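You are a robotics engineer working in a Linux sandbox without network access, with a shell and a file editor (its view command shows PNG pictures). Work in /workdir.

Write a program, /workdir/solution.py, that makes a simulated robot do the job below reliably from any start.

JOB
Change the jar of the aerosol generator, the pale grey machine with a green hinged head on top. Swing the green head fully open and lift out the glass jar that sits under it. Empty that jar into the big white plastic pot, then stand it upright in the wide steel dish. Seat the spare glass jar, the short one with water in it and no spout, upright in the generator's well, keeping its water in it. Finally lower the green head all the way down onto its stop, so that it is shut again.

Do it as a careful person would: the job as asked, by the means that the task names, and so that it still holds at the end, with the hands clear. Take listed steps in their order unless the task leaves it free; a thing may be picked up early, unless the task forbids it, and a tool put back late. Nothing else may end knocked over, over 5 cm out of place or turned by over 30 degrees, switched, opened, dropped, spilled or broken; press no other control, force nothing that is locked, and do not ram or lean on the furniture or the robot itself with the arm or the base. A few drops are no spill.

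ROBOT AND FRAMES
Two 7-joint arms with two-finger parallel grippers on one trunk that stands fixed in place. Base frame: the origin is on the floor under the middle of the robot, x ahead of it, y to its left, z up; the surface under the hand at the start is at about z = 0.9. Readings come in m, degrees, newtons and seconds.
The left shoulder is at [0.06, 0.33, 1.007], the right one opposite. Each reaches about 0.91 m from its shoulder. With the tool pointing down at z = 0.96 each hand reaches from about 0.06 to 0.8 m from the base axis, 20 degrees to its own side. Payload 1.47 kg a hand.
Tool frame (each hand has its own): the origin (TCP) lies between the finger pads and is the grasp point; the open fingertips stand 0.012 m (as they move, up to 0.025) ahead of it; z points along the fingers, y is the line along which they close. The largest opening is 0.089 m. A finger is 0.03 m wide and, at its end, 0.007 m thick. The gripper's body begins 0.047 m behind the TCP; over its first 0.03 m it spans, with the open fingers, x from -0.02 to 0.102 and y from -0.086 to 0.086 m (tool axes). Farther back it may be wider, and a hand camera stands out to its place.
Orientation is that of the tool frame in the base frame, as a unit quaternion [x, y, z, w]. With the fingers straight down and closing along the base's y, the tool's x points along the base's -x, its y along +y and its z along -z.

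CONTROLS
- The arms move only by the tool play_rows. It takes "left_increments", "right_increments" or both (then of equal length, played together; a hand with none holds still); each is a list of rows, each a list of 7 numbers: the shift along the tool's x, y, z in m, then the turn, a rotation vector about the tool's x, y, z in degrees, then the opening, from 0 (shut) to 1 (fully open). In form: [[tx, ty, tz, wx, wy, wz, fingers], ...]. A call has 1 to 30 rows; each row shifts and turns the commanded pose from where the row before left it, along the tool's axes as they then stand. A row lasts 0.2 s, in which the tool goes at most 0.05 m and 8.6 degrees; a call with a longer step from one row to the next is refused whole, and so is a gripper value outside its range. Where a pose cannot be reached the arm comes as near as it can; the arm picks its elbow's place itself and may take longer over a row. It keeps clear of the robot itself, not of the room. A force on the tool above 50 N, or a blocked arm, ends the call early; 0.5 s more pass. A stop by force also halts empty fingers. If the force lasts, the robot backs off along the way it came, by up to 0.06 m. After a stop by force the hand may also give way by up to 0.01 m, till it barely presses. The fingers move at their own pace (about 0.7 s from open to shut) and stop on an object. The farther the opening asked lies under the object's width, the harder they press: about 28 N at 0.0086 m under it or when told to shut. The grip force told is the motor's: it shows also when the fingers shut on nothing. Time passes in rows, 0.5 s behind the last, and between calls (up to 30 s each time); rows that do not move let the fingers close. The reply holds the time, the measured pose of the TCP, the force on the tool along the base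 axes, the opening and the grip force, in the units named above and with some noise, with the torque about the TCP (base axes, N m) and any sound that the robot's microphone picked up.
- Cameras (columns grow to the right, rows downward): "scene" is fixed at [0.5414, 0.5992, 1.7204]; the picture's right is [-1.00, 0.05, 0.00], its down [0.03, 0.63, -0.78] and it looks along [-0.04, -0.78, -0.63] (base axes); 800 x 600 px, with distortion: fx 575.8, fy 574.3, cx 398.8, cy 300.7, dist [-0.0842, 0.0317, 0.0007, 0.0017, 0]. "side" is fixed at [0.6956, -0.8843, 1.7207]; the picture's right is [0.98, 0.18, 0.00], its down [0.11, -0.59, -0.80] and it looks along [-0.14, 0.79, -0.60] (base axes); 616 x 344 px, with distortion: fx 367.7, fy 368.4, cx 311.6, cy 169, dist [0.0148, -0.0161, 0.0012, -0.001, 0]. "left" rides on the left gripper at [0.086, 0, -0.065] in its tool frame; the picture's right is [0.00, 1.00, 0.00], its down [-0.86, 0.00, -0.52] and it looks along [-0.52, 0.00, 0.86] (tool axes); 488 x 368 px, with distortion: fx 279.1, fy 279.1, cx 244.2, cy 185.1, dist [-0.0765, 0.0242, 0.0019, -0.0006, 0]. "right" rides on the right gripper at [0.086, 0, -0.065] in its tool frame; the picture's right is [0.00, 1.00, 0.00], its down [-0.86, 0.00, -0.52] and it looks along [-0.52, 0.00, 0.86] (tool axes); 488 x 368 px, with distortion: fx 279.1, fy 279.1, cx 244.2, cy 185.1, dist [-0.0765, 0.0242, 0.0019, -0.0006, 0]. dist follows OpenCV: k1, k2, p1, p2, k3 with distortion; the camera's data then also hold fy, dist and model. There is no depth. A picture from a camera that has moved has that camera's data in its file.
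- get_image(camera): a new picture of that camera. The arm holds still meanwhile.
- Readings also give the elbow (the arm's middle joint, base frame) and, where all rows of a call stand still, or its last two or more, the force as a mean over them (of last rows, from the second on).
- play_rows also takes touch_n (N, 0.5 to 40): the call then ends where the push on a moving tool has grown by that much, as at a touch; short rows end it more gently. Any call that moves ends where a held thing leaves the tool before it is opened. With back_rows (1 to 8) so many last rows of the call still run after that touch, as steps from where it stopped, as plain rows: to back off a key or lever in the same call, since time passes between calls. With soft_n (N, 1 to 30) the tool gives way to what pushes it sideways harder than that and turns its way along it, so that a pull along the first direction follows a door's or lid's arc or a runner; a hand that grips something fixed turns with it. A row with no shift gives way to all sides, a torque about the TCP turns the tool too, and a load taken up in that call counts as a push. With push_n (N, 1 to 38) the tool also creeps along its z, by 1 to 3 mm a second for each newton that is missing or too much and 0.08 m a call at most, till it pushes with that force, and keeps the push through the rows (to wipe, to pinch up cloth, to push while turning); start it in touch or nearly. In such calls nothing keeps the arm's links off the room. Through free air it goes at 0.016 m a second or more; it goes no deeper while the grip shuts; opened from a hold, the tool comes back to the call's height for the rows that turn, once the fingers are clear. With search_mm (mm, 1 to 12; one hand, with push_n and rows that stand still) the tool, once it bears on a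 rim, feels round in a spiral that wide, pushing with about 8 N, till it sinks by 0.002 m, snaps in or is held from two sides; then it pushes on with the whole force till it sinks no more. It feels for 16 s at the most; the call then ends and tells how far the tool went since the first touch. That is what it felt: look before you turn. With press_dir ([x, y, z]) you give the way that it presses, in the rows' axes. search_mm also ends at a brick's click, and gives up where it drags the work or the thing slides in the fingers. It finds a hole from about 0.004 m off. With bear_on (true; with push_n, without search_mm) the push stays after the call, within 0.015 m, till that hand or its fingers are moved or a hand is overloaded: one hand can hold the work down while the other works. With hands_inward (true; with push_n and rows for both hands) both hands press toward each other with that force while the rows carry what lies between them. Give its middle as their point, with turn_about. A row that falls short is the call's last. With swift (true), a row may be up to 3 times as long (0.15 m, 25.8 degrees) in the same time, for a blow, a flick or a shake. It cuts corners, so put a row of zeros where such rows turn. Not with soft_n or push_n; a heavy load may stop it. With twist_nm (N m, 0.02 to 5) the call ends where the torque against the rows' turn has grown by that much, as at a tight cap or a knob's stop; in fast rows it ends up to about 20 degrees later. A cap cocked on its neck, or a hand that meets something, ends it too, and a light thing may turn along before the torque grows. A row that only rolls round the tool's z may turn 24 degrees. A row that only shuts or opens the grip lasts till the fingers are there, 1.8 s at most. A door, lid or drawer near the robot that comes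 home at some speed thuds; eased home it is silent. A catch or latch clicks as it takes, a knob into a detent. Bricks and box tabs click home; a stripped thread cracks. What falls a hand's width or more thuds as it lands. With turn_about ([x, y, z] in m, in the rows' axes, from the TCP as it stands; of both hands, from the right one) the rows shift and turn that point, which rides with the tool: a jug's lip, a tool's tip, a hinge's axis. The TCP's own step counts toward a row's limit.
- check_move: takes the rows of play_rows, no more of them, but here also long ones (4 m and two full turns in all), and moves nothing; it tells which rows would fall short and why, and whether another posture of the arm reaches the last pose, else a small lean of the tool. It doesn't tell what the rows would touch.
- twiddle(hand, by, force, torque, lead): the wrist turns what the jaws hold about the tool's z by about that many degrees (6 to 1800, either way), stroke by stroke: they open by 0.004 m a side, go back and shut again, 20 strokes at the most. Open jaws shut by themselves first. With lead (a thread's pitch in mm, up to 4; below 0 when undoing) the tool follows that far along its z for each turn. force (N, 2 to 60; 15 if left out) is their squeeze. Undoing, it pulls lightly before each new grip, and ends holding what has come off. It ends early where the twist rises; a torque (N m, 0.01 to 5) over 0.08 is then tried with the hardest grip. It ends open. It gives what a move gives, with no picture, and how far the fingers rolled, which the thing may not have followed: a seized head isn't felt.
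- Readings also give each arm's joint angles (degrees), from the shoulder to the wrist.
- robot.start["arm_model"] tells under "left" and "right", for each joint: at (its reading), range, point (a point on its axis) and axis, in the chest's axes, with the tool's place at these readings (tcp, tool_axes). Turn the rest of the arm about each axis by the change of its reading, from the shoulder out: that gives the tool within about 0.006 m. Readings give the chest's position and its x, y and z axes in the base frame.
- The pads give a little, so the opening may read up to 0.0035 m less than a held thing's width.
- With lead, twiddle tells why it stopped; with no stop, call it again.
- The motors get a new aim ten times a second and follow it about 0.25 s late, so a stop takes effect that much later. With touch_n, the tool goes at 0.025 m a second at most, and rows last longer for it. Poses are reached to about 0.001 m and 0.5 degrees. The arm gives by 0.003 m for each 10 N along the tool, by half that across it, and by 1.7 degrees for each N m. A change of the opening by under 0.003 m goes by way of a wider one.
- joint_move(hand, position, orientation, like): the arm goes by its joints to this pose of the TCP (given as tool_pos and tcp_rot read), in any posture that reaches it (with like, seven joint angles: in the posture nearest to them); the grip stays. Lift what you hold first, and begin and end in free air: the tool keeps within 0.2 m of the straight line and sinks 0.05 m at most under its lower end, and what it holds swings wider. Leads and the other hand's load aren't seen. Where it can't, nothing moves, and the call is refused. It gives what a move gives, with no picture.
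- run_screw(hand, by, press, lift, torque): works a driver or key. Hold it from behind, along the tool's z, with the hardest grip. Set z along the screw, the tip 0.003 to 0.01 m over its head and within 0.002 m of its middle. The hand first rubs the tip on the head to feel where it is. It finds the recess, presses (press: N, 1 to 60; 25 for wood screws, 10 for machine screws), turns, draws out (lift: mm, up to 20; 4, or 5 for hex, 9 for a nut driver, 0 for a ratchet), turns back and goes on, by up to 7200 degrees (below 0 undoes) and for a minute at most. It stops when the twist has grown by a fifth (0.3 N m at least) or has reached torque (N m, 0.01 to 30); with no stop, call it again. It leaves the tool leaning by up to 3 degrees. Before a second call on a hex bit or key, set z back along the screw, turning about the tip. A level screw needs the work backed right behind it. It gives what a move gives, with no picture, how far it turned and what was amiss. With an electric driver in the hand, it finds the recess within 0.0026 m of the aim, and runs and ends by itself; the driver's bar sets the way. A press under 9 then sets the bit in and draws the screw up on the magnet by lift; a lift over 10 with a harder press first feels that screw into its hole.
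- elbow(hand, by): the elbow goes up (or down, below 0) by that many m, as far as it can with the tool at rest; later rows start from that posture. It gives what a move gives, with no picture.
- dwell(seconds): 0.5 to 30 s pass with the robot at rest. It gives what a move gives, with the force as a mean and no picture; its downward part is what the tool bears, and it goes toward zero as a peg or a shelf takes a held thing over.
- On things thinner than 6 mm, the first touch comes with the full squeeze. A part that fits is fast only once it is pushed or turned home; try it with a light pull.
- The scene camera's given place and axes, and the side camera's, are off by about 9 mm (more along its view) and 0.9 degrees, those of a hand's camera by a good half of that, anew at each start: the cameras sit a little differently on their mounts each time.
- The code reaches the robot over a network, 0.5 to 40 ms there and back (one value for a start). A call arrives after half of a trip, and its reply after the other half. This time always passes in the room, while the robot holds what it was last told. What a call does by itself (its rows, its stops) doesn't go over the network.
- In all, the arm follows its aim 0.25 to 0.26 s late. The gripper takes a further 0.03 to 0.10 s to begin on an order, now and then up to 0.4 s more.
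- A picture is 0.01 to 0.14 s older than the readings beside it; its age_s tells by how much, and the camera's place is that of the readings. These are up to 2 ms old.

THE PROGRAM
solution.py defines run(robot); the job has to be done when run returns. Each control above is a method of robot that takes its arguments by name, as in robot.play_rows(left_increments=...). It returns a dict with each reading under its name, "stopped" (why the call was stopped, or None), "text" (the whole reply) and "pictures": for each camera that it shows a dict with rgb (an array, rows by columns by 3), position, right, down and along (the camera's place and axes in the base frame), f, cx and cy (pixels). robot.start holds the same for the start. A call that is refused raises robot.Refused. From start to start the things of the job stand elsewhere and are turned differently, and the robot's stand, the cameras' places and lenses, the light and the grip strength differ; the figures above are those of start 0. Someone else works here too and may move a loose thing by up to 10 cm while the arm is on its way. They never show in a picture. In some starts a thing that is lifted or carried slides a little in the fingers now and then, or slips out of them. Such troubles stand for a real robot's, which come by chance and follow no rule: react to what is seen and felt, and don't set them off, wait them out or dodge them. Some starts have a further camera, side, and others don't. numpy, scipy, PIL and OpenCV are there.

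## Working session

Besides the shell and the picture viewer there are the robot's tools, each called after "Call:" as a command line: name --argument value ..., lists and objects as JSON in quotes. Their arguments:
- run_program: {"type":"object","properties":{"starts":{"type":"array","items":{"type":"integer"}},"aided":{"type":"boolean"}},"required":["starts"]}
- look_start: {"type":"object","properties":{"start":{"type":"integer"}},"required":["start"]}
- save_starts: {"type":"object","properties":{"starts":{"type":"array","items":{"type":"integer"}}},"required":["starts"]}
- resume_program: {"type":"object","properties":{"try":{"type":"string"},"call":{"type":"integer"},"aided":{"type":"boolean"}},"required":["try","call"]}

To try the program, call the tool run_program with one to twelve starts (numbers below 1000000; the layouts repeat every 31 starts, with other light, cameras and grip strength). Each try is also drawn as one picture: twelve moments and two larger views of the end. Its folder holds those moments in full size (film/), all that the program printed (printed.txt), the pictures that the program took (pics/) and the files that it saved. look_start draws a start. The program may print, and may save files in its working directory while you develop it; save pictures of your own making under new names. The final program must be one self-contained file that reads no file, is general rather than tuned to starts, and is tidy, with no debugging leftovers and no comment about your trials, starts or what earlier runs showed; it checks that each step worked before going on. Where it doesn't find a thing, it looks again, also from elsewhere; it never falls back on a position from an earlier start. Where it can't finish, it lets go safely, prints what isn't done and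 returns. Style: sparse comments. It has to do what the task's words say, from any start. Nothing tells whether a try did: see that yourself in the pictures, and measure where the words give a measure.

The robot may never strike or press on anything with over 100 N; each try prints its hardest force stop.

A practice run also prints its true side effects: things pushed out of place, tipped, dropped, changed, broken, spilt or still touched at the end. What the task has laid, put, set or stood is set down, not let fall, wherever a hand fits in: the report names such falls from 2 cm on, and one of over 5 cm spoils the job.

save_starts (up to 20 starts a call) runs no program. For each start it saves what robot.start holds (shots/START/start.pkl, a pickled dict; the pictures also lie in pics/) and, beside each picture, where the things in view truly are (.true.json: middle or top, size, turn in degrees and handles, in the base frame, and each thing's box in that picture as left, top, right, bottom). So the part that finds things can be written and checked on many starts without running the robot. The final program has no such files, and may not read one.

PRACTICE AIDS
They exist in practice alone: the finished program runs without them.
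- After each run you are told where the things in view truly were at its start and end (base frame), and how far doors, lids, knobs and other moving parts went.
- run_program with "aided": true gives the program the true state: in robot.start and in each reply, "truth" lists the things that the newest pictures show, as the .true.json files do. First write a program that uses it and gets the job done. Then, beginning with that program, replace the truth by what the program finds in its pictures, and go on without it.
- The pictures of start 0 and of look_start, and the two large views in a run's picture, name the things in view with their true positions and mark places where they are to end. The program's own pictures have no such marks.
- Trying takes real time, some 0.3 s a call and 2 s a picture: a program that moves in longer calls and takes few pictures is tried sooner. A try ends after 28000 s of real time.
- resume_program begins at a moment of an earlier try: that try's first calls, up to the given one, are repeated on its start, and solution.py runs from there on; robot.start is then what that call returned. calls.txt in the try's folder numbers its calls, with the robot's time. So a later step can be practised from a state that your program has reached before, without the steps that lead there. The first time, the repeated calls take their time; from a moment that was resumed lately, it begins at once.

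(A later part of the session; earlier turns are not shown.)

Call:
run_program --starts '[1024,1025,1027,1028,1029,1030,1031,1032]'

```text
start 1024: the program ran to its end; ended at 380 s after 194 calls; force stops 0; side effects: none; picture: runs/048_start1024/film.png
truly, at the start (base frame, m): generator head middle [0.774, 0.01, 1.091], turned to -0.0 degrees (shut 0.0, open 100.0); generator jar middle [0.755, 0.01, 1.039], turned -90.0 degrees; waste water pot middle [0.365, -0.466, 0.965], turned -14.0 degrees; steel parts dish middle [0.29, 0.034, 0.921], turned 156.0 degrees; spare jar middle [0.446, 0.395, 0.939], turned 51.0 degrees; well of the generator top [0.755, 0.01, 1.0], turned -90.0 degrees; clogged filter middle [0.57, -0.37, 0.95], turned -77.0 degrees; absolute filter middle [0.545, -0.46, 0.95], turned -86.0 degrees; memory card middle [0.53, -0.28, 0.902], turned -78.0 degrees; coarse filter middle [0.565, -0.555, 0.95], turned -99.0 degrees; test record card middle [0.53, -0.13, 0.901], turned -90.0 degrees; memory card middle [0.62, -0.265, 0.902], turned -107.0 degrees
truly, at the end (base frame, m): generator head middle [0.774, 0.01, 1.091], turned to -0.0 degrees (shut 0.0, open 100.0); generator jar middle [0.29, 0.035, 0.953], turned -72.0 degrees; waste water pot middle [0.365, -0.466, 0.965], turned -14.0 degrees; steel parts dish middle [0.29, 0.034, 0.921], turned 156.0 degrees; spare jar middle [0.756, 0.01, 1.039], turned 0.0 degrees; well of the generator top [0.755, 0.01, 1.0], turned -90.0 degrees
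truly, parts that move: generator head turns from 0 (shut) to 100 (open) degrees: -0 at the start, -0 to 100 on the way, -0 at the end; cleaner spray trigger turns from 0 (shut) to 20 (open) degrees: -0 at the start, -0 to -0 on the way, -0 at the end; generator switch turns from -12 (shut) to 12 (open) degrees: -12 at the start, -12 to -12 on the way, -12 at the end; fan speed dial turns from -120 (shut) to 120 (open) degrees: -120 at the start, -120 to -120 on the way, -120 at the end; fan switch turns from -12 (shut) to 12 (open) degrees: -12 at the start, -12 to -12 on the way, -12 at the end; lab balance side door slides from 0 (shut) to 108 (open) mm: 0 at the start, 0 to 0 on the way, 0 at the end; lab balance tare button slides from 0 (shut) to 2 (open) mm: -0 at the start, -0 to -0 on the way, -0 at the end; top drawer slides from 0 (shut) to 475 (open) mm: 0 at the start, 0 to 0 on the way, 0 at the end

start 1025: the program ran to its end; ended at 343 s after 189 calls; force stops 0; side effects: none; picture: runs/048_start1025/film.png
truly, at the start (base frame, m): generator head middle [0.824, 0.16, 1.091], turned to -0.0 degrees (shut 0.0, open 100.0); generator jar middle [0.805, 0.16, 1.039], turned -90.0 degrees; waste water pot middle [0.361, -0.141, 0.965], turned -137.0 degrees; steel parts dish middle [0.411, 0.093, 0.921], turned -99.0 degrees; spare jar middle [0.536, 0.336, 0.939], turned -131.0 degrees; well of the generator top [0.805, 0.16, 1.0], turned -90.0 degrees; absolute filter middle [0.595, -0.31, 0.95], turned -86.0 degrees; coarse filter middle [0.615, -0.405, 0.95], turned -99.0 degrees; clogged filter middle [0.62, -0.22, 0.95], turned -77.0 degrees
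truly, at the end (base frame, m): generator head middle [0.824, 0.16, 1.091], turned to -0.0 degrees (shut 0.0, open 100.0); generator jar middle [0.411, 0.094, 0.953], turned -92.0 degrees; waste water pot middle [0.361, -0.141, 0.965], turned -137.0 degrees; steel parts dish middle [0.411, 0.093, 0.921], turned -99.0 degrees; spare jar middle [0.806, 0.159, 1.039], turned -149.0 degrees; well of the generator top [0.805, 0.16, 1.0], turned -90.0 degrees
truly, parts that move: generator head turns from 0 (shut) to 100 (open) degrees: -0 at the start, -0 to 100 on the way, -0 at the end; cleaner spray trigger turns from 0 (shut) to 20 (open) degrees: -0 at the start, -0 to -0 on the way, -0 at the end; generator switch turns from -12 (shut) to 12 (open) degrees: -12 at the start, -12 to -12 on the way, -12 at the end; fan speed dial turns from -120 (shut) to 120 (open) degrees: -120 at the start, -120 to -120 on the way, -120 at the end; fan switch turns from -12 (shut) to 12 (open) degrees: -12 at the start, -12 to -12 on the way, -12 at the end

start 1027: the program ran to its end; ended at 378 s after 193 calls; force stops 0; side effects: none; picture: runs/048_start1027/film.png
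truly, at the start (base frame, m): generator head middle [0.724, -0.04, 1.091], turned to -0.0 degrees (shut 0.0, open 100.0); generator jar middle [0.705, -0.04, 1.039], turned -90.0 degrees; waste water pot middle [0.278, -0.476, 0.965], turned 105.0 degrees; steel parts dish middle [0.269, -0.053, 0.921], turned -10.0 degrees; spare jar middle [0.549, 0.13, 0.939], turned -25.0 degrees; well of the generator top [0.705, -0.04, 1.0], turned -90.0 degrees; beaker middle [0.5, 0.25, 0.947], turned -90.0 degrees; salt pot middle [0.52, 0.36, 0.93], turned -90.0 degrees; weighing dish middle [0.48, 0.465, 0.912], turned -90.0 degrees; cleaner spray trigger middle [0.713, 0.33, 1.125], turned to -0.0 degrees (shut 0.0, open 20.0); flask of salt water middle [0.64, 0.24, 0.972], turned -90.0 degrees
truly, at the end (base frame, m): generator head middle [0.724, -0.04, 1.091], turned to -0.0 degrees (shut 0.0, open 100.0); generator jar middle [0.271, -0.052, 0.953], turned -58.0 degrees; waste water pot middle [0.278, -0.476, 0.965], turned 105.0 degrees; steel parts dish middle [0.269, -0.053, 0.921], turned -10.0 degrees; spare jar middle [0.707, -0.04, 1.039], turned -69.0 degrees; well of the generator top [0.705, -0.04, 1.0], turned -90.0 degrees
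truly, parts that move: generator head turns from 0 (shut) to 100 (open) degrees: -0 at the start, -0 to 100 on the way, -0 at the end; cleaner spray trigger turns from 0 (shut) to 20 (open) degrees: -0 at the start, -0 to -0 on the way, -0 at the end; generator switch turns from -12 (shut) to 12 (open) degrees: -12 at the start, -12 to -12 on the way, -12 at the end; fan speed dial turns from -120 (shut) to 120 (open) degrees: -120 at the start, -120 to -120 on the way, -120 at the end; fan switch turns from -12 (shut) to 12 (open) degrees: -12 at the start, -12 to -12 on the way, -12 at the end; lab balance side door slides from 0 (shut) to 108 (open) mm: 0 at the start, 0 to 0 on the way, 0 at the end; lab balance tare button slides from 0 (shut) to 2 (open) mm: -0 at the start, -0 to -0 on the way, -0 at the end

start 1028: the program ran to its end; ended at 349 s after 193 calls; force stops 0; side effects: none; picture: runs/048_start1028/film.png
truly, at the start (base frame, m): generator head middle [0.824, 0.16, 1.091], turned to -0.0 degrees (shut 0.0, open 100.0); generator jar middle [0.805, 0.16, 1.039], turned -90.0 degrees; waste water pot middle [0.419, -0.165, 0.965], turned -91.0 degrees; steel parts dish middle [0.384, 0.103, 0.921], turned -25.0 degrees; spare jar middle [0.558, 0.319, 0.939], turned 95.0 degrees; well of the generator top [0.805, 0.16, 1.0], turned -90.0 degrees; absolute filter middle [0.595, -0.31, 0.95], turned -86.0 degrees; coarse filter middle [0.615, -0.405, 0.95], turned -99.0 degrees; clogged filter middle [0.62, -0.22, 0.95], turned -77.0 degrees
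truly, at the end (base frame, m): generator head middle [0.824, 0.16, 1.091], turned to -0.0 degrees (shut 0.0, open 100.0); generator jar middle [0.384, 0.103, 0.953], turned -68.0 degrees; waste water pot middle [0.419, -0.165, 0.965], turned -91.0 degrees; steel parts dish middle [0.384, 0.103, 0.921], turned -25.0 degrees; spare jar middle [0.807, 0.16, 1.039], turned 75.0 degrees; well of the generator top [0.805, 0.16, 1.0], turned -90.0 degrees
truly, parts that move: generator head turns from 0 (shut) to 100 (open) degrees: -0 at the start, -0 to 100 on the way, -0 at the end; cleaner spray trigger turns from 0 (shut) to 20 (open) degrees: -0 at the start, -0 to -0 on the way, -0 at the end; generator switch turns from -12 (shut) to 12 (open) degrees: -12 at the start, -12 to -12 on the way, -12 at the end; fan speed dial turns from -120 (shut) to 120 (open) degrees: -120 at the start, -120 to -120 on the way, -120 at the end; fan switch turns from -12 (shut) to 12 (open) degrees: -12 at the start, -12 to -12 on the way, -12 at the end; second drawer slides from 0 (shut) to 475 (open) mm: 0 at the start, 0 to 0 on the way, 0 at the end

start 1029: the program ran to its end; ended at 358 s after 189 calls; force stops 0; side effects: none; picture: runs/048_start1029/film.png
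truly, at the start (base frame, m): generator head middle [0.724, -0.24, 1.091], turned to -0.0 degrees (shut 0.0, open 100.0); generator jar middle [0.705, -0.24, 1.039], turned -90.0 degrees; waste water pot middle [0.313, -0.592, 0.965], turned 169.0 degrees; steel parts dish middle [0.292, -0.285, 0.921], turned -72.0 degrees; spare jar middle [0.304, 0.023, 0.939], turned 88.0 degrees; well of the generator top [0.705, -0.24, 1.0], turned -90.0 degrees; weighing dish middle [0.48, 0.265, 0.912], turned -90.0 degrees; stirring spoon middle [0.54, 0.41, 0.907], turned -83.0 degrees; salt pot middle [0.52, 0.16, 0.93], turned -90.0 degrees; lab oven heat dial middle [0.509, 0.575, 0.972], turned to 0.0 degrees (shut 0.0, open 270.0); lab balance tare button middle [0.661, 0.28, 0.961], slid to -0.0 (shut 0.0, open 0.002); beaker middle [0.5, 0.05, 0.947], turned -90.0 degrees; cleaner spray trigger middle [0.713, 0.13, 1.125], turned to -0.0 degrees (shut 0.0, open 20.0); lab oven door middle [0.527, 0.731, 1.255], turned to 0.0 degrees (shut 0.0, open 110.0)
truly, at the end (base frame, m): generator head middle [0.724, -0.24, 1.091], turned to -0.0 degrees (shut 0.0, open 100.0); generator jar middle [0.294, -0.285, 0.953], turned -165.0 degrees; waste water pot middle [0.313, -0.592, 0.965], turned 169.0 degrees; steel parts dish middle [0.292, -0.285, 0.921], turned -72.0 degrees; spare jar middle [0.705, -0.239, 1.039], turned 4.0 degrees; well of the generator top [0.705, -0.24, 1.0], turned -90.0 degrees; lab oven door middle [0.527, 0.731, 1.255], turned to 0.0 degrees (shut 0.0, open 110.0)
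truly, parts that move: generator head turns from 0 (shut) to 100 (open) degrees: -0 at the start, -0 to 100 on the way, -0 at the end; lab oven heat dial turns from 0 (shut) to 270 (open) degrees: 0 at the start, 0 to 0 on the way, 0 at the end; lab balance tare button slides from 0 (shut) to 2 (open) mm: -0 at the start, -0 to -0 on the way, -0 at the end; cleaner spray trigger turns from 0 (shut) to 20 (open) degrees: -0 at the start, -0 to -0 on the way, -0 at the end; lab oven door turns from 0 (shut) to 110 (open) degrees: 0 at the start, 0 to 0 on the way, 0 at the end; fan speed dial turns from -120 (shut) to 120 (open) degrees: -120 at the start, -120 to -120 on the way, -120 at the end; fan switch turns from -12 (shut) to 12 (open) degrees: -12 at the start, -12 to -12 on the way, -12 at the end; generator switch turns from -12 (shut) to 12 (open) degrees: -12 at the start, -12 to -12 on the way, -12 at the end

start 1030: the program ran to its end; ended at 346 s after 190 calls; force stops 0; side effects: none; picture: runs/048_start1030/film.png
truly, at the start (base frame, m): generator head middle [0.724, 0.26, 1.091], turned to -0.0 degrees (shut 0.0, open 100.0); generator jar middle [0.705, 0.26, 1.039], turned -90.0 degrees; waste water pot middle [0.327, -0.134, 0.965], turned -167.0 degrees; steel parts dish middle [0.286, 0.111, 0.921], turned -134.0 degrees; spare jar middle [0.292, 0.392, 0.939], turned 150.0 degrees; well of the generator top [0.705, 0.26, 1.0], turned -90.0 degrees; coarse filter middle [0.515, -0.305, 0.95], turned -99.0 degrees; absolute filter middle [0.495, -0.21, 0.95], turned -86.0 degrees; clogged filter middle [0.52, -0.12, 0.95], turned -77.0 degrees
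truly, at the end (base frame, m): generator head middle [0.724, 0.26, 1.091], turned to -0.0 degrees (shut 0.0, open 100.0); generator jar middle [0.286, 0.111, 0.953], turned 163.0 degrees; waste water pot middle [0.327, -0.134, 0.965], turned -167.0 degrees; steel parts dish middle [0.286, 0.111, 0.921], turned -134.0 degrees; spare jar middle [0.705, 0.26, 1.039], turned -160.0 degrees; well of the generator top [0.705, 0.26, 1.0], turned -90.0 degrees
truly, parts that move: generator head turns from 0 (shut) to 100 (open) degrees: -0 at the start, -0 to 100 on the way, -0 at the end; cleaner spray trigger turns from 0 (shut) to 20 (open) degrees: -0 at the start, -0 to -0 on the way, -0 at the end; generator switch turns from -12 (shut) to 12 (open) degrees: -12 at the start, -12 to -12 on the way, -12 at the end; fan speed dial turns from -120 (shut) to 120 (open) degrees: -120 at the start, -120 to -120 on the way, -120 at the end; fan switch turns from -12 (shut) to 12 (open) degrees: -12 at the start, -12 to -12 on the way, -12 at the end; lab balance tare button slides from 0 (shut) to 2 (open) mm: -0 at the start, -0 to -0 on the way, -0 at the end

start 1031: the program ran to its end; ended at 378 s after 193 calls; force stops 0; side effects: none; picture: runs/048_start1031/film.png
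truly, at the start (base frame, m): generator head middle [0.724, -0.04, 1.091], turned to -0.0 degrees (shut 0.0, open 100.0); generator jar middle [0.705, -0.04, 1.039], turned -90.0 degrees; waste water pot middle [0.233, -0.448, 0.965], turned -3.0 degrees; steel parts dish middle [0.251, 0.062, 0.921], turned 95.0 degrees; spare jar middle [0.535, 0.117, 0.939], turned -167.0 degrees; well of the generator top [0.705, -0.04, 1.0], turned -90.0 degrees
truly, at the end (base frame, m): generator head middle [0.724, -0.04, 1.091], turned to -0.0 degrees (shut 0.0, open 100.0); generator jar middle [0.251, 0.06, 0.953], turned 8.0 degrees; waste water pot middle [0.233, -0.448, 0.965], turned -3.0 degrees; steel parts dish middle [0.251, 0.062, 0.921], turned 95.0 degrees; spare jar middle [0.705, -0.04, 1.039], turned 160.0 degrees; well of the generator top [0.705, -0.04, 1.0], turned -90.0 degrees
truly, parts that move: generator head turns from 0 (shut) to 100 (open) degrees: -0 at the start, -0 to 100 on the way, -0 at the end; lab oven heat dial turns from 0 (shut) to 270 (open) degrees: 0 at the start, 0 to 0 on the way, 0 at the end; lab oven door turns from 0 (shut) to 110 (open) degrees: 0 at the start, 0 to 0 on the way, 0 at the end; cleaner spray trigger turns from 0 (shut) to 20 (open) degrees: -0 at the start, -0 to -0 on the way, -0 at the end; generator switch turns from -12 (shut) to 12 (open) degrees: -12 at the start, -12 to -12 on the way, -12 at the end; fan speed dial turns from -120 (shut) to 120 (open) degrees: -120 at the start, -120 to -120 on the way, -120 at the end; fan switch turns from -12 (shut) to 12 (open) degrees: -12 at the start, -12 to -12 on the way, -12 at the end; lab balance side door slides from 0 (shut) to 108 (open) mm: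 0 at the start, 0 to 0 on the way, 0 at the end

start 1032: the program ran to its end; ended at 358 s after 189 calls; force stops 0; side effects: none; picture: runs/048_start1032/film.png
truly, at the start (base frame, m): generator head middle [0.774, 0.11, 1.091], turned to -0.0 degrees (shut 0.0, open 100.0); generator jar middle [0.755, 0.11, 1.039], turned -90.0 degrees; waste water pot middle [0.402, -0.241, 0.965], turned -108.0 degrees; steel parts dish middle [0.324, 0.129, 0.921], turned -143.0 degrees; spare jar middle [0.464, 0.51, 0.939], turned 96.0 degrees; well of the generator top [0.755, 0.11, 1.0], turned -90.0 degrees; absolute filter middle [0.545, -0.36, 0.95], turned -86.0 degrees; clogged filter middle [0.57, -0.27, 0.95], turned -77.0 degrees; coarse filter middle [0.565, -0.455, 0.95], turned -99.0 degrees; memory card middle [0.53, -0.18, 0.902], turned -78.0 degrees
truly, at the end (base frame, m): generator head middle [0.774, 0.11, 1.091], turned to -0.0 degrees (shut 0.0, open 100.0); generator jar middle [0.326, 0.127, 0.953], turned 145.0 degrees; waste water pot middle [0.402, -0.241, 0.965], turned -108.0 degrees; steel parts dish middle [0.324, 0.129, 0.921], turned -143.0 degrees; spare jar middle [0.756, 0.109, 1.039], turned 71.0 degrees; well of the generator top [0.755, 0.11, 1.0], turned -90.0 degrees
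truly, parts that move: generator head turns from 0 (shut) to 100 (open) degrees: -0 at the start, -0 to 100 on the way, -0 at the end; cleaner spray trigger turns from 0 (shut) to 20 (open) degrees: -0 at the start, -0 to -0 on the way, -0 at the end; lab balance side door slides from 0 (shut) to 108 (open) mm: 0 at the start, 0 to 0 on the way, 0 at the end; generator switch turns from -12 (shut) to 12 (open) degrees: -12 at the start, -12 to -12 on the way, -12 at the end; fan speed dial turns from -120 (shut) to 120 (open) degrees: -120 at the start, -120 to -120 on the way, -120 at the end; fan switch turns from -12 (shut) to 12 (open) degrees: -12 at the start, -12 to -12 on the way, -12 at the end; lab balance tare button slides from 0 (shut) to 2 (open) mm: -0 at the start, -0 to -0 on the way, -0 at the end; lab oven heat dial turns from 0 (shut) to 270 (open) degrees: 0 at the start, 0 to 0 on the way, 0 at the end
```

```bash
cd /workdir; cmp solution.py runs/048_start1024/solution.py && echo same; for d in runs/048_*; do echo $d $(wc -c < $d/printed.txt) $(ls $d/pics/*.png | wc -l); done; ls runs/048_start1024/film; cat tile.py; cat uz.py | head -30
```

```text
same
runs/048_start1024 0 49
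runs/048_start1025 0 49
runs/048_start1027 0 49
runs/048_start1028 0 49
runs/048_start1029 0 49
runs/048_start1030 0 49
runs/048_start1031 0 49
runs/048_start1032 0 49
00_0s.png
01_22s.png
02_35s.png
03_58s.png
04_77s.png
05_129s.png
06_156s.png
07_206s.png
08_229s.png
09_262s.png
10_317s.png
11_380s.png
import sys,cv2,numpy as np
def tile(fs,out,cols=3,w=640):
    ims=[]
    for f in fs:
        im=cv2.imread(f) if isinstance(f,str) else f
        h=int(w*0.755);s=min(w/im.shape[1],h/im.shape[0]);r=cv2.resize(im,None,fx=s,fy=s,interpolation=cv2.INTER_CUBIC if s>1 else cv2.INTER_AREA)
        c=np.zeros((h,w,3),np.uint8);c[:r.shape[0],:r.shape[1]]=r[:h,:w]
        if isinstance(f,str): cv2.putText(c,'/'.join(f.split('/')[-3::2]),(5,16),0,.5,(0,0,255),1)
        ims.append(c)
    while len(ims)%cols: ims.append(np.zeros_like(ims[0]))
    cv2.imwrite(out,np.vstack([np.hstack(ims[k:k+cols]) for k in range(0,len(ims),cols)]))
if __name__=='__main__':
    tile(sys.argv[3:],'/workdir/view/t.png',int(sys.argv[1]),int(sys.argv[2]))
"""offline harness for unaided runs (pics + json)"""
from hz import *
import json
CAM_T=np.array([0.086,0,-0.065]);CAM_R=np.c_[[0,1,0],[-.8572,0,-.5150],[-.5150,0,.8572]]
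class URun:
    def __init__(s,name):
        s.files=sorted(glob.glob(f'/workdir/runs/{name}/pics/*.png'));s.mounts={c:np.zeros(6) for c in('scene','side','left','right')}
        s.n=[int(os.path.basename(f)[:3]) for f in s.files]
    def pic(s,f):
        p=json.load(open(f[:-4]+'.json'));p['rgb']=np.ascontiguousarray(cv2.imread(f)[:,:,::-1]);return p
    def make(s,f,opening=MAX_OPENING):
        c=f[:-4].split('_')[-1];p=s.pic(f);hand=None
        if c in SIDES:
            R=Rotation.from_matrix(np.c_[p['right'],p['down'],p['along']]@CAM_R.T).as_matrix();hand=((np.array(p['position'])-R@CAM_T,R),opening)
        return View(c,p,s.mounts[c],hand)
    def views(s,a,b,opening=MAX_OPENING): return [s.make(f,opening) for f,n in zip(s.files,s.n) if a<=n<=b]
```

View /workdir/runs/048_start1031/film.png

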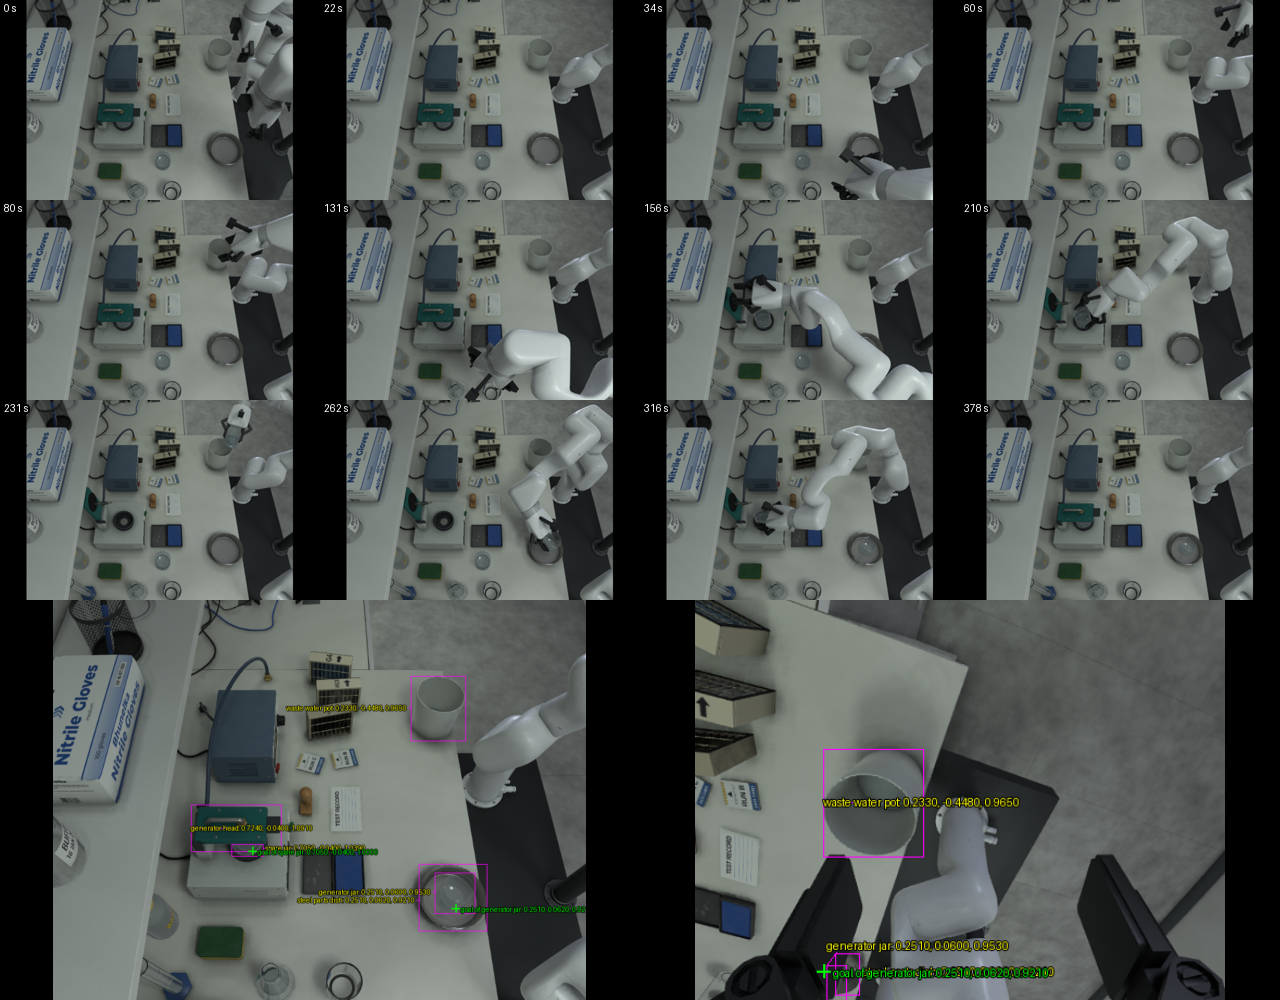

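```bash
cd /workdir && cat > wat.py <<'E'
"""before pour / after pour / seated spare, per run: python wat.py 048"""
import sys,glob,json,cv2,numpy as np
from tile import tile
ims=[]
for d in sorted(glob.glob(f'runs/{sys.argv[1]}_*')):
    fs=sorted(glob.glob(d+'/pics/*.png'));cam=[f[:-4].split('_')[-1] for f in fs]
    sc=[i for i,c in enumerate(cam) if c=='scene' and i>6]
    # scene pictures while holding: 2 at the pot, then 2 at the dish
    pot2,dish1=sc[-3],sc[-2]
    for i in (pot2-1,pot2+2,len(fs)-4):
        im=cv2.imread(fs[i]).astype(np.float32);im=(im*225/np.percentile(im,98)).clip(0,255).astype(np.uint8)[88:368,104:384].copy()
        im=cv2.resize(im,(250,250));cv2.putText(im,d.split('start')[1]+' '+fs[i].split('/')[-1][:-4],(3,14),0,.45,(0,0,255),1);ims.append(im)
while len(ims)%6: ims.append(np.zeros_like(ims[0]))
cv2.imwrite('view/t.png',np.vstack([np.hstack(ims[k:k+6]) for k in range(0,len(ims),6)]))
E
python wat.py 048
```

```text
(no output)
```

View /workdir/view/t.png

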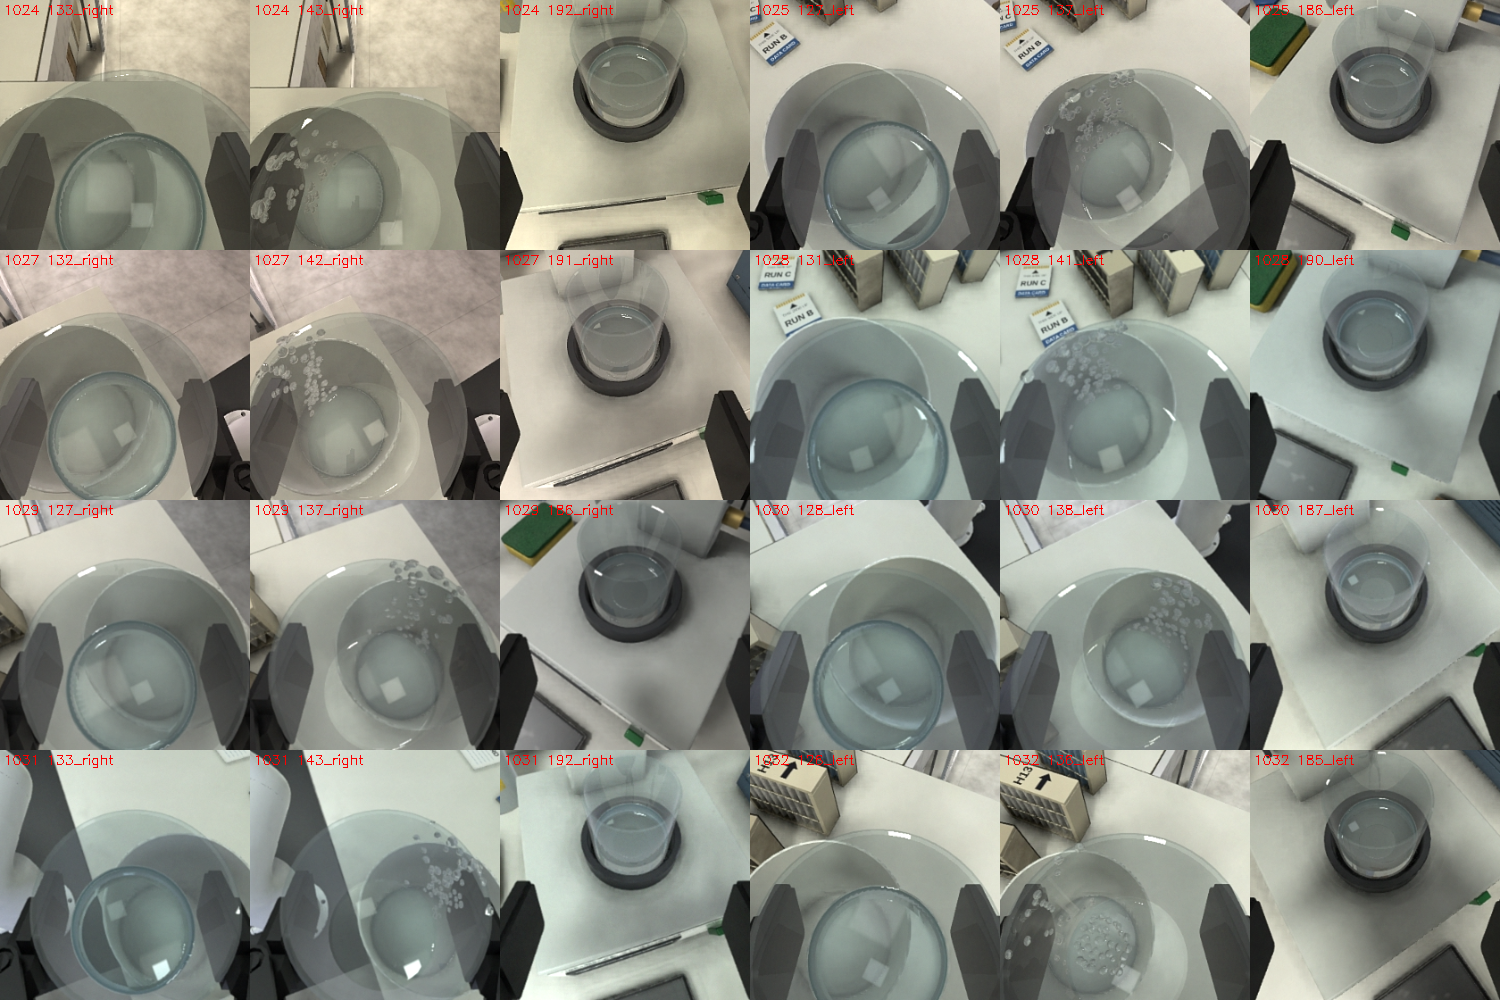

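Call:
run_program --starts '[1033,1034,1035,1036,1037,1038,1039,1052]'

```text
start 1033: the program ran to its end; ended at 347 s after 189 calls; force stops 0; side effects: none; picture: runs/049_start1033/film.png
truly, at the start (base frame, m): generator head middle [0.824, -0.14, 1.091], turned to -0.0 degrees (shut 0.0, open 100.0); generator jar middle [0.805, -0.14, 1.039], turned -90.0 degrees; waste water pot middle [0.421, -0.45, 0.965], turned -166.0 degrees; steel parts dish middle [0.364, -0.153, 0.921], turned 38.0 degrees; spare jar middle [0.508, 0.241, 0.939], turned -170.0 degrees; well of the generator top [0.805, -0.14, 1.0], turned -90.0 degrees; weighing dish middle [0.58, 0.365, 0.912], turned -90.0 degrees; salt pot middle [0.62, 0.26, 0.93], turned -90.0 degrees; beaker middle [0.6, 0.15, 0.947], turned -90.0 degrees; cleaner spray trigger middle [0.813, 0.23, 1.125], turned to -0.0 degrees (shut 0.0, open 20.0); stirring spoon middle [0.64, 0.51, 0.907], turned -83.0 degrees; lab balance tare button middle [0.761, 0.38, 0.961], slid to -0.0 (shut 0.0, open 0.002)
truly, at the end (base frame, m): generator head middle [0.824, -0.14, 1.091], turned to -0.0 degrees (shut 0.0, open 100.0); generator jar middle [0.365, -0.152, 0.953], turned -104.0 degrees; waste water pot middle [0.421, -0.45, 0.965], turned -166.0 degrees; steel parts dish middle [0.364, -0.153, 0.921], turned 38.0 degrees; spare jar middle [0.803, -0.139, 1.039], turned 142.0 degrees; well of the generator top [0.805, -0.14, 1.0], turned -90.0 degrees
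truly, parts that move: generator head turns from 0 (shut) to 100 (open) degrees: -0 at the start, -0 to 100 on the way, -0 at the end; cleaner spray trigger turns from 0 (shut) to 20 (open) degrees: -0 at the start, -0 to -0 on the way, -0 at the end; lab balance tare button slides from 0 (shut) to 2 (open) mm: -0 at the start, -0 to -0 on the way, -0 at the end; lab oven door turns from 0 (shut) to 110 (open) degrees: 0 at the start, 0 to 0 on the way, 0 at the end; lab oven heat dial turns from 0 (shut) to 270 (open) degrees: 0 at the start, 0 to 0 on the way, 0 at the end; lab balance side door slides from 0 (shut) to 108 (open) mm: 0 at the start, 0 to 0 on the way, 0 at the end; generator switch turns from -12 (shut) to 12 (open) degrees: -12 at the start, -12 to -12 on the way, -12 at the end; fan speed dial turns from -120 (shut) to 120 (open) degrees: -120 at the start, -120 to -120 on the way, -120 at the end

start 1034: the program ran to its end; ended at 344 s after 190 calls; force stops 0; side effects: none; picture: runs/049_start1034/film.png
truly, at the start (base frame, m): generator head middle [0.824, 0.16, 1.091], turned to -0.0 degrees (shut 0.0, open 100.0); generator jar middle [0.805, 0.16, 1.039], turned -90.0 degrees; waste water pot middle [0.43, -0.139, 0.965], turned -159.0 degrees; steel parts dish middle [0.341, 0.105, 0.921], turned -2.0 degrees; spare jar middle [0.41, 0.338, 0.939], turned -59.0 degrees; well of the generator top [0.805, 0.16, 1.0], turned -90.0 degrees; absolute filter middle [0.595, -0.31, 0.95], turned -86.0 degrees; coarse filter middle [0.615, -0.405, 0.95], turned -99.0 degrees; clogged filter middle [0.62, -0.22, 0.95], turned -77.0 degrees
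truly, at the end (base frame, m): generator head middle [0.824, 0.16, 1.091], turned to -0.0 degrees (shut 0.0, open 100.0); generator jar middle [0.342, 0.1, 0.953], turned 145.0 degrees; waste water pot middle [0.43, -0.139, 0.965], turned -159.0 degrees; steel parts dish middle [0.341, 0.105, 0.921], turned -2.0 degrees; spare jar middle [0.807, 0.161, 1.039], turned -7.0 degrees; well of the generator top [0.805, 0.16, 1.0], turned -90.0 degrees
truly, parts that move: generator head turns from 0 (shut) to 100 (open) degrees: -0 at the start, -0 to 100 on the way, -0 at the end; cleaner spray trigger turns from 0 (shut) to 20 (open) degrees: -0 at the start, -0 to -0 on the way, -0 at the end; generator switch turns from -12 (shut) to 12 (open) degrees: -12 at the start, -12 to -12 on the way, -12 at the end; fan speed dial turns from -120 (shut) to 120 (open) degrees: -120 at the start, -120 to -120 on the way, -120 at the end; fan switch turns from -12 (shut) to 12 (open) degrees: -12 at the start, -12 to -12 on the way, -12 at the end

start 1035: the program ran to its end; ended at 549 s after 303 calls; force stops 0; side effects: none; picture: runs/049_start1035/film.png
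truly, at the start (base frame, m): generator head middle [0.824, 0.16, 1.091], turned to -0.0 degrees (shut 0.0, open 100.0); generator jar middle [0.805, 0.16, 1.039], turned -90.0 degrees; waste water pot middle [0.338, -0.129, 0.965], turned 99.0 degrees; steel parts dish middle [0.348, 0.171, 0.921], turned 157.0 degrees; spare jar middle [0.576, 0.358, 0.939], turned 94.0 degrees; well of the generator top [0.805, 0.16, 1.0], turned -90.0 degrees; absolute filter middle [0.595, -0.31, 0.95], turned -86.0 degrees; coarse filter middle [0.615, -0.405, 0.95], turned -99.0 degrees; clogged filter middle [0.62, -0.22, 0.95], turned -77.0 degrees
truly, at the end (base frame, m): generator head middle [0.824, 0.16, 1.091], turned to -0.0 degrees (shut 0.0, open 100.0); generator jar middle [0.349, 0.17, 0.953], turned -173.0 degrees; waste water pot middle [0.338, -0.129, 0.965], turned 99.0 degrees; steel parts dish middle [0.348, 0.171, 0.921], turned 157.0 degrees; spare jar middle [0.806, 0.16, 1.039], turned 56.0 degrees; well of the generator top [0.805, 0.16, 1.0], turned -90.0 degrees
truly, parts that move: generator head turns from 0 (shut) to 100 (open) degrees: -0 at the start, -0 to 100 on the way, -0 at the end; cleaner spray trigger turns from 0 (shut) to 20 (open) degrees: -0 at the start, -0 to -0 on the way, -0 at the end; generator switch turns from -12 (shut) to 12 (open) degrees: -12 at the start, -12 to -12 on the way, -12 at the end; fan speed dial turns from -120 (shut) to 120 (open) degrees: -120 at the start, -120 to -120 on the way, -120 at the end; fan switch turns from -12 (shut) to 12 (open) degrees: -12 at the start, -12 to -12 on the way, -12 at the end

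start 1036: the program ran to its end; ended at 376 s after 193 calls; force stops 0; side effects: none; picture: runs/049_start1036/film.png
truly, at the start (base frame, m): generator head middle [0.724, 0.11, 1.091], turned to -0.0 degrees (shut 0.0, open 100.0); generator jar middle [0.705, 0.11, 1.039], turned -90.0 degrees; waste water pot middle [0.23, -0.03, 0.965], turned 102.0 degrees; steel parts dish middle [0.225, 0.299, 0.921], turned -90.0 degrees; spare jar middle [0.318, 0.125, 0.939], turned -122.0 degrees; well of the generator top [0.705, 0.11, 1.0], turned -90.0 degrees; absolute filter middle [0.495, -0.36, 0.95], turned -86.0 degrees; clogged filter middle [0.52, -0.27, 0.95], turned -77.0 degrees; coarse filter middle [0.515, -0.455, 0.95], turned -99.0 degrees; memory card middle [0.48, -0.18, 0.902], turned -78.0 degrees; fan speed dial middle [0.648, -0.262, 0.962], turned to -120.0 degrees (shut -120.0, open 120.0); memory card middle [0.57, -0.165, 0.902], turned -107.0 degrees
truly, at the end (base frame, m): generator head middle [0.724, 0.11, 1.091], turned to -0.0 degrees (shut 0.0, open 100.0); generator jar middle [0.225, 0.297, 0.953], turned 143.0 degrees; waste water pot middle [0.23, -0.03, 0.965], turned 102.0 degrees; steel parts dish middle [0.225, 0.299, 0.921], turned -90.0 degrees; spare jar middle [0.706, 0.109, 1.039], turned -58.0 degrees; well of the generator top [0.705, 0.11, 1.0], turned -90.0 degrees
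truly, parts that move: generator head turns from 0 (shut) to 100 (open) degrees: -0 at the start, -0 to 100 on the way, -0 at the end; fan speed dial turns from -120 (shut) to 120 (open) degrees: -120 at the start, -120 to -120 on the way, -120 at the end; cleaner spray trigger turns from 0 (shut) to 20 (open) degrees: -0 at the start, -0 to -0 on the way, -0 at the end; generator switch turns from -12 (shut) to 12 (open) degrees: -12 at the start, -12 to -12 on the way, -12 at the end; fan switch turns from -12 (shut) to 12 (open) degrees: -12 at the start, -12 to -12 on the way, -12 at the end

start 1037: the program ran to its end; ended at 392 s after 196 calls; force stops 0; side effects: none; picture: runs/049_start1037/film.png
truly, at the start (base frame, m): generator head middle [0.724, -0.14, 1.091], turned to -0.0 degrees (shut 0.0, open 100.0); generator jar middle [0.705, -0.14, 1.039], turned -90.0 degrees; waste water pot middle [0.237, -0.42, 0.965], turned -147.0 degrees; steel parts dish middle [0.33, -0.073, 0.921], turned -12.0 degrees; spare jar middle [0.242, 0.076, 0.939], turned 59.0 degrees; well of the generator top [0.705, -0.14, 1.0], turned -90.0 degrees; weighing dish middle [0.48, 0.365, 0.912], turned -90.0 degrees; salt pot middle [0.52, 0.26, 0.93], turned -90.0 degrees; beaker middle [0.5, 0.15, 0.947], turned -90.0 degrees; cleaner spray trigger middle [0.713, 0.23, 1.125], turned to -0.0 degrees (shut 0.0, open 20.0); stirring spoon middle [0.54, 0.51, 0.907], turned -83.0 degrees; lab balance tare button middle [0.662, 0.38, 0.961], slid to -0.0 (shut 0.0, open 0.002)
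truly, at the end (base frame, m): generator head middle [0.724, -0.14, 1.091], turned to -0.0 degrees (shut 0.0, open 100.0); generator jar middle [0.33, -0.074, 0.953], turned -157.0 degrees; waste water pot middle [0.237, -0.42, 0.965], turned -147.0 degrees; steel parts dish middle [0.33, -0.073, 0.921], turned -12.0 degrees; spare jar middle [0.707, -0.141, 1.039], turned 165.0 degrees; well of the generator top [0.705, -0.14, 1.0], turned -90.0 degrees; lab oven door middle [0.527, 0.831, 1.255], turned to 0.0 degrees (shut 0.0, open 110.0)
truly, parts that move: generator head turns from 0 (shut) to 100 (open) degrees: -0 at the start, -0 to 100 on the way, -0 at the end; cleaner spray trigger turns from 0 (shut) to 20 (open) degrees: -0 at the start, -0 to -0 on the way, -0 at the end; lab balance tare button slides from 0 (shut) to 2 (open) mm: -0 at the start, -0 to -0 on the way, -0 at the end; lab oven door turns from 0 (shut) to 110 (open) degrees: 0 at the start, 0 to 0 on the way, 0 at the end; lab oven heat dial turns from 0 (shut) to 270 (open) degrees: 0 at the start, 0 to 0 on the way, 0 at the end; generator switch turns from -12 (shut) to 12 (open) degrees: -12 at the start, -12 to -12 on the way, -12 at the end; fan speed dial turns from -120 (shut) to 120 (open) degrees: -120 at the start, -120 to -120 on the way, -120 at the end; fan switch turns from -12 (shut) to 12 (open) degrees: -12 at the start, -12 to -12 on the way, -12 at the end

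start 1038: the program ran to its end; ended at 381 s after 197 calls; force stops 0; side effects: none; picture: runs/049_start1038/film.png
truly, at the start (base frame, m): generator head middle [0.724, 0.16, 1.091], turned to -0.0 degrees (shut 0.0, open 100.0); generator jar middle [0.705, 0.16, 1.039], turned -90.0 degrees; waste water pot middle [0.332, -0.142, 0.965], turned 101.0 degrees; steel parts dish middle [0.246, 0.108, 0.921], turned 164.0 degrees; spare jar middle [0.273, 0.496, 0.939], turned -145.0 degrees; well of the generator top [0.705, 0.16, 1.0], turned -90.0 degrees; absolute filter middle [0.495, -0.31, 0.95], turned -86.0 degrees; coarse filter middle [0.515, -0.405, 0.95], turned -99.0 degrees; clogged filter middle [0.52, -0.22, 0.95], turned -77.0 degrees; memory card middle [0.48, -0.13, 0.902], turned -78.0 degrees; fan speed dial middle [0.648, -0.212, 0.962], turned to -120.0 degrees (shut -120.0, open 120.0)
truly, at the end (base frame, m): generator head middle [0.724, 0.16, 1.091], turned to -0.0 degrees (shut 0.0, open 100.0); generator jar middle [0.246, 0.109, 0.953], turned 113.0 degrees; waste water pot middle [0.332, -0.142, 0.965], turned 101.0 degrees; steel parts dish middle [0.246, 0.108, 0.921], turned 164.0 degrees; spare jar middle [0.706, 0.16, 1.039], turned -117.0 degrees; well of the generator top [0.705, 0.16, 1.0], turned -90.0 degrees
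truly, parts that move: generator head turns from 0 (shut) to 100 (open) degrees: -0 at the start, -0 to 100 on the way, -0 at the end; fan speed dial turns from -120 (shut) to 120 (open) degrees: -120 at the start, -120 to -120 on the way, -120 at the end; cleaner spray trigger turns from 0 (shut) to 20 (open) degrees: -0 at the start, -0 to -0 on the way, -0 at the end; generator switch turns from -12 (shut) to 12 (open) degrees: -12 at the start, -12 to -12 on the way, -12 at the end; fan switch turns from -12 (shut) to 12 (open) degrees: -12 at the start, -12 to -12 on the way, -12 at the end; lab balance tare button slides from 0 (shut) to 2 (open) mm: -0 at the start, -0 to -0 on the way, -0 at the end

start 1039: the program ran to its end; ended at 363 s after 189 calls; force stops 0; side effects: none; picture: runs/049_start1039/film.png
truly, at the start (base frame, m): generator head middle [0.774, 0.11, 1.091], turned to -0.0 degrees (shut 0.0, open 100.0); generator jar middle [0.755, 0.11, 1.039], turned -90.0 degrees; waste water pot middle [0.276, -0.061, 0.965], turned -96.0 degrees; steel parts dish middle [0.303, 0.18, 0.921], turned 1.0 degrees; spare jar middle [0.29, 0.441, 0.939], turned 28.0 degrees; well of the generator top [0.755, 0.11, 1.0], turned -90.0 degrees; absolute filter middle [0.545, -0.36, 0.95], turned -86.0 degrees; clogged filter middle [0.57, -0.27, 0.95], turned -77.0 degrees; coarse filter middle [0.565, -0.455, 0.95], turned -99.0 degrees; memory card middle [0.53, -0.18, 0.902], turned -78.0 degrees
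truly, at the end (base frame, m): generator head middle [0.774, 0.11, 1.091], turned to -0.0 degrees (shut 0.0, open 100.0); generator jar middle [0.303, 0.185, 0.953], turned 140.0 degrees; waste water pot middle [0.276, -0.061, 0.965], turned -96.0 degrees; steel parts dish middle [0.303, 0.18, 0.921], turned 1.0 degrees; spare jar middle [0.755, 0.111, 1.039], turned 68.0 degrees; well of the generator top [0.755, 0.11, 1.0], turned -90.0 degrees
truly, parts that move: generator head turns from 0 (shut) to 100 (open) degrees: -0 at the start, -0 to 100 on the way, -0 at the end; cleaner spray trigger turns from 0 (shut) to 20 (open) degrees: -0 at the start, -0 to -0 on the way, -0 at the end; generator switch turns from -12 (shut) to 12 (open) degrees: -12 at the start, -12 to -12 on the way, -12 at the end; fan speed dial turns from -120 (shut) to 120 (open) degrees: -120 at the start, -120 to -120 on the way, -120 at the end; fan switch turns from -12 (shut) to 12 (open) degrees: -12 at the start, -12 to -12 on the way, -12 at the end

start 1052: the program ran to its end; ended at 365 s after 194 calls; force stops 0; side effects: none; picture: runs/049_start1052/film.png
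truly, at the start (base frame, m): generator head middle [0.824, 0.11, 1.091], turned to -0.0 degrees (shut 0.0, open 100.0); generator jar middle [0.805, 0.11, 1.039], turned -90.0 degrees; waste water pot middle [0.414, -0.163, 0.965], turned -14.0 degrees; steel parts dish middle [0.343, 0.236, 0.921], turned -101.0 degrees; spare jar middle [0.678, 0.295, 0.939], turned 13.0 degrees; well of the generator top [0.805, 0.11, 1.0], turned -90.0 degrees; absolute filter middle [0.595, -0.36, 0.95], turned -86.0 degrees; clogged filter middle [0.62, -0.27, 0.95], turned -77.0 degrees; coarse filter middle [0.615, -0.455, 0.95], turned -99.0 degrees; memory card middle [0.58, -0.18, 0.902], turned -78.0 degrees
truly, at the end (base frame, m): generator head middle [0.824, 0.11, 1.091], turned to -0.0 degrees (shut 0.0, open 100.0); generator jar middle [0.339, 0.232, 0.953], turned -31.0 degrees; waste water pot middle [0.414, -0.163, 0.965], turned -14.0 degrees; steel parts dish middle [0.343, 0.236, 0.921], turned -101.0 degrees; spare jar middle [0.805, 0.109, 1.039], turned -7.0 degrees; well of the generator top [0.805, 0.11, 1.0], turned -90.0 degrees
truly, parts that move: generator head turns from 0 (shut) to 100 (open) degrees: -0 at the start, -0 to 100 on the way, -0 at the end; cleaner spray trigger turns from 0 (shut) to 20 (open) degrees: -0 at the start, -0 to -0 on the way, -0 at the end; fan speed dial turns from -120 (shut) to 120 (open) degrees: -120 at the start, -120 to -120 on the way, -120 at the end; fan switch turns from -12 (shut) to 12 (open) degrees: -12 at the start, -12 to -12 on the way, -12 at the end; generator switch turns from -12 (shut) to 12 (open) degrees: -12 at the start, -12 to -12 on the way, -12 at the end; lab balance side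 door slides from 0 (shut) to 108 (open) mm: 0 at the start, 0 to 0 on the way, 0 at the end
```

```bash
cd /workdir; wc -c runs/049_*/printed.txt | tail -9; ls runs/049_start1035/pics/*.png | xargs -n1 basename | tr '\n' ' '; python - <<'E'
import glob,cv2,numpy as np
fs=[f for f in sorted(glob.glob('/workdir/runs/049_start1035/pics/*.png')) if int(f.split('/')[-1][:3])>=95 and ('left' in f or 'right' in f)]
ims=[]
for f in fs:
    im=cv2.imread(f).astype(np.float32);im=(im*225/np.percentile(im,98)).clip(0,255).astype(np.uint8);im=cv2.resize(im,(214,161),interpolation=cv2.INTER_AREA);cv2.putText(im,f.split('/')[-1][:-4],(3,14),0,.45,(0,0,255),1);ims.append(im)
while len(ims)%7: ims.append(np.zeros_like(ims[0]))
cv2.imwrite('/workdir/view/t.png',np.vstack([np.hstack(ims[k:k+7]) for k in range(0,len(ims),7)]))
E
```

```text
0 runs/049_start1033/printed.txt
0 runs/049_start1034/printed.txt
0 runs/049_start1035/printed.txt
0 runs/049_start1036/printed.txt
0 runs/049_start1037/printed.txt
0 runs/049_start1038/printed.txt
0 runs/049_start1039/printed.txt
0 runs/049_start1052/printed.txt
0 total
000_left.png 000_right.png 000_scene.png 000_side.png 012_scene.png 013_side.png 019_left.png 025_left.png 031_left.png 037_left.png 049_right.png 055_right.png 061_right.png 067_right.png 078_left.png 080_left.png 102_left.png 109_left.png 112_left.png 115_left.png 117_left.png 124_left.png 132_left.png 135_left.png 138_left.png 140_left.png 148_scene.png 149_side.png 154_left.png 160_left.png 165_left.png 171_left.png 181_right.png 186_right.png 192_right.png 197_right.png 209_left.png 211_left.png 215_left.png 217_left.png 219_left.png 222_left.png 223_scene.png 224_side.png 226_left.png 227_scene.png 228_side.png 236_left.png 237_left.png 240_left.png 241_scene.png 242_side.png 245_left.png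 246_scene.png 247_side.png 253_left.png 261_left.png 263_left.png 267_left.png 270_left.png 272_left.png 279_left.png 286_left.png 288_left.png 292_left.png 294_left.png 296_left.png 299_left.png 300_left.png 302_left.png 308_left.png 315_left.png 317_left.png 337_left.png 
```

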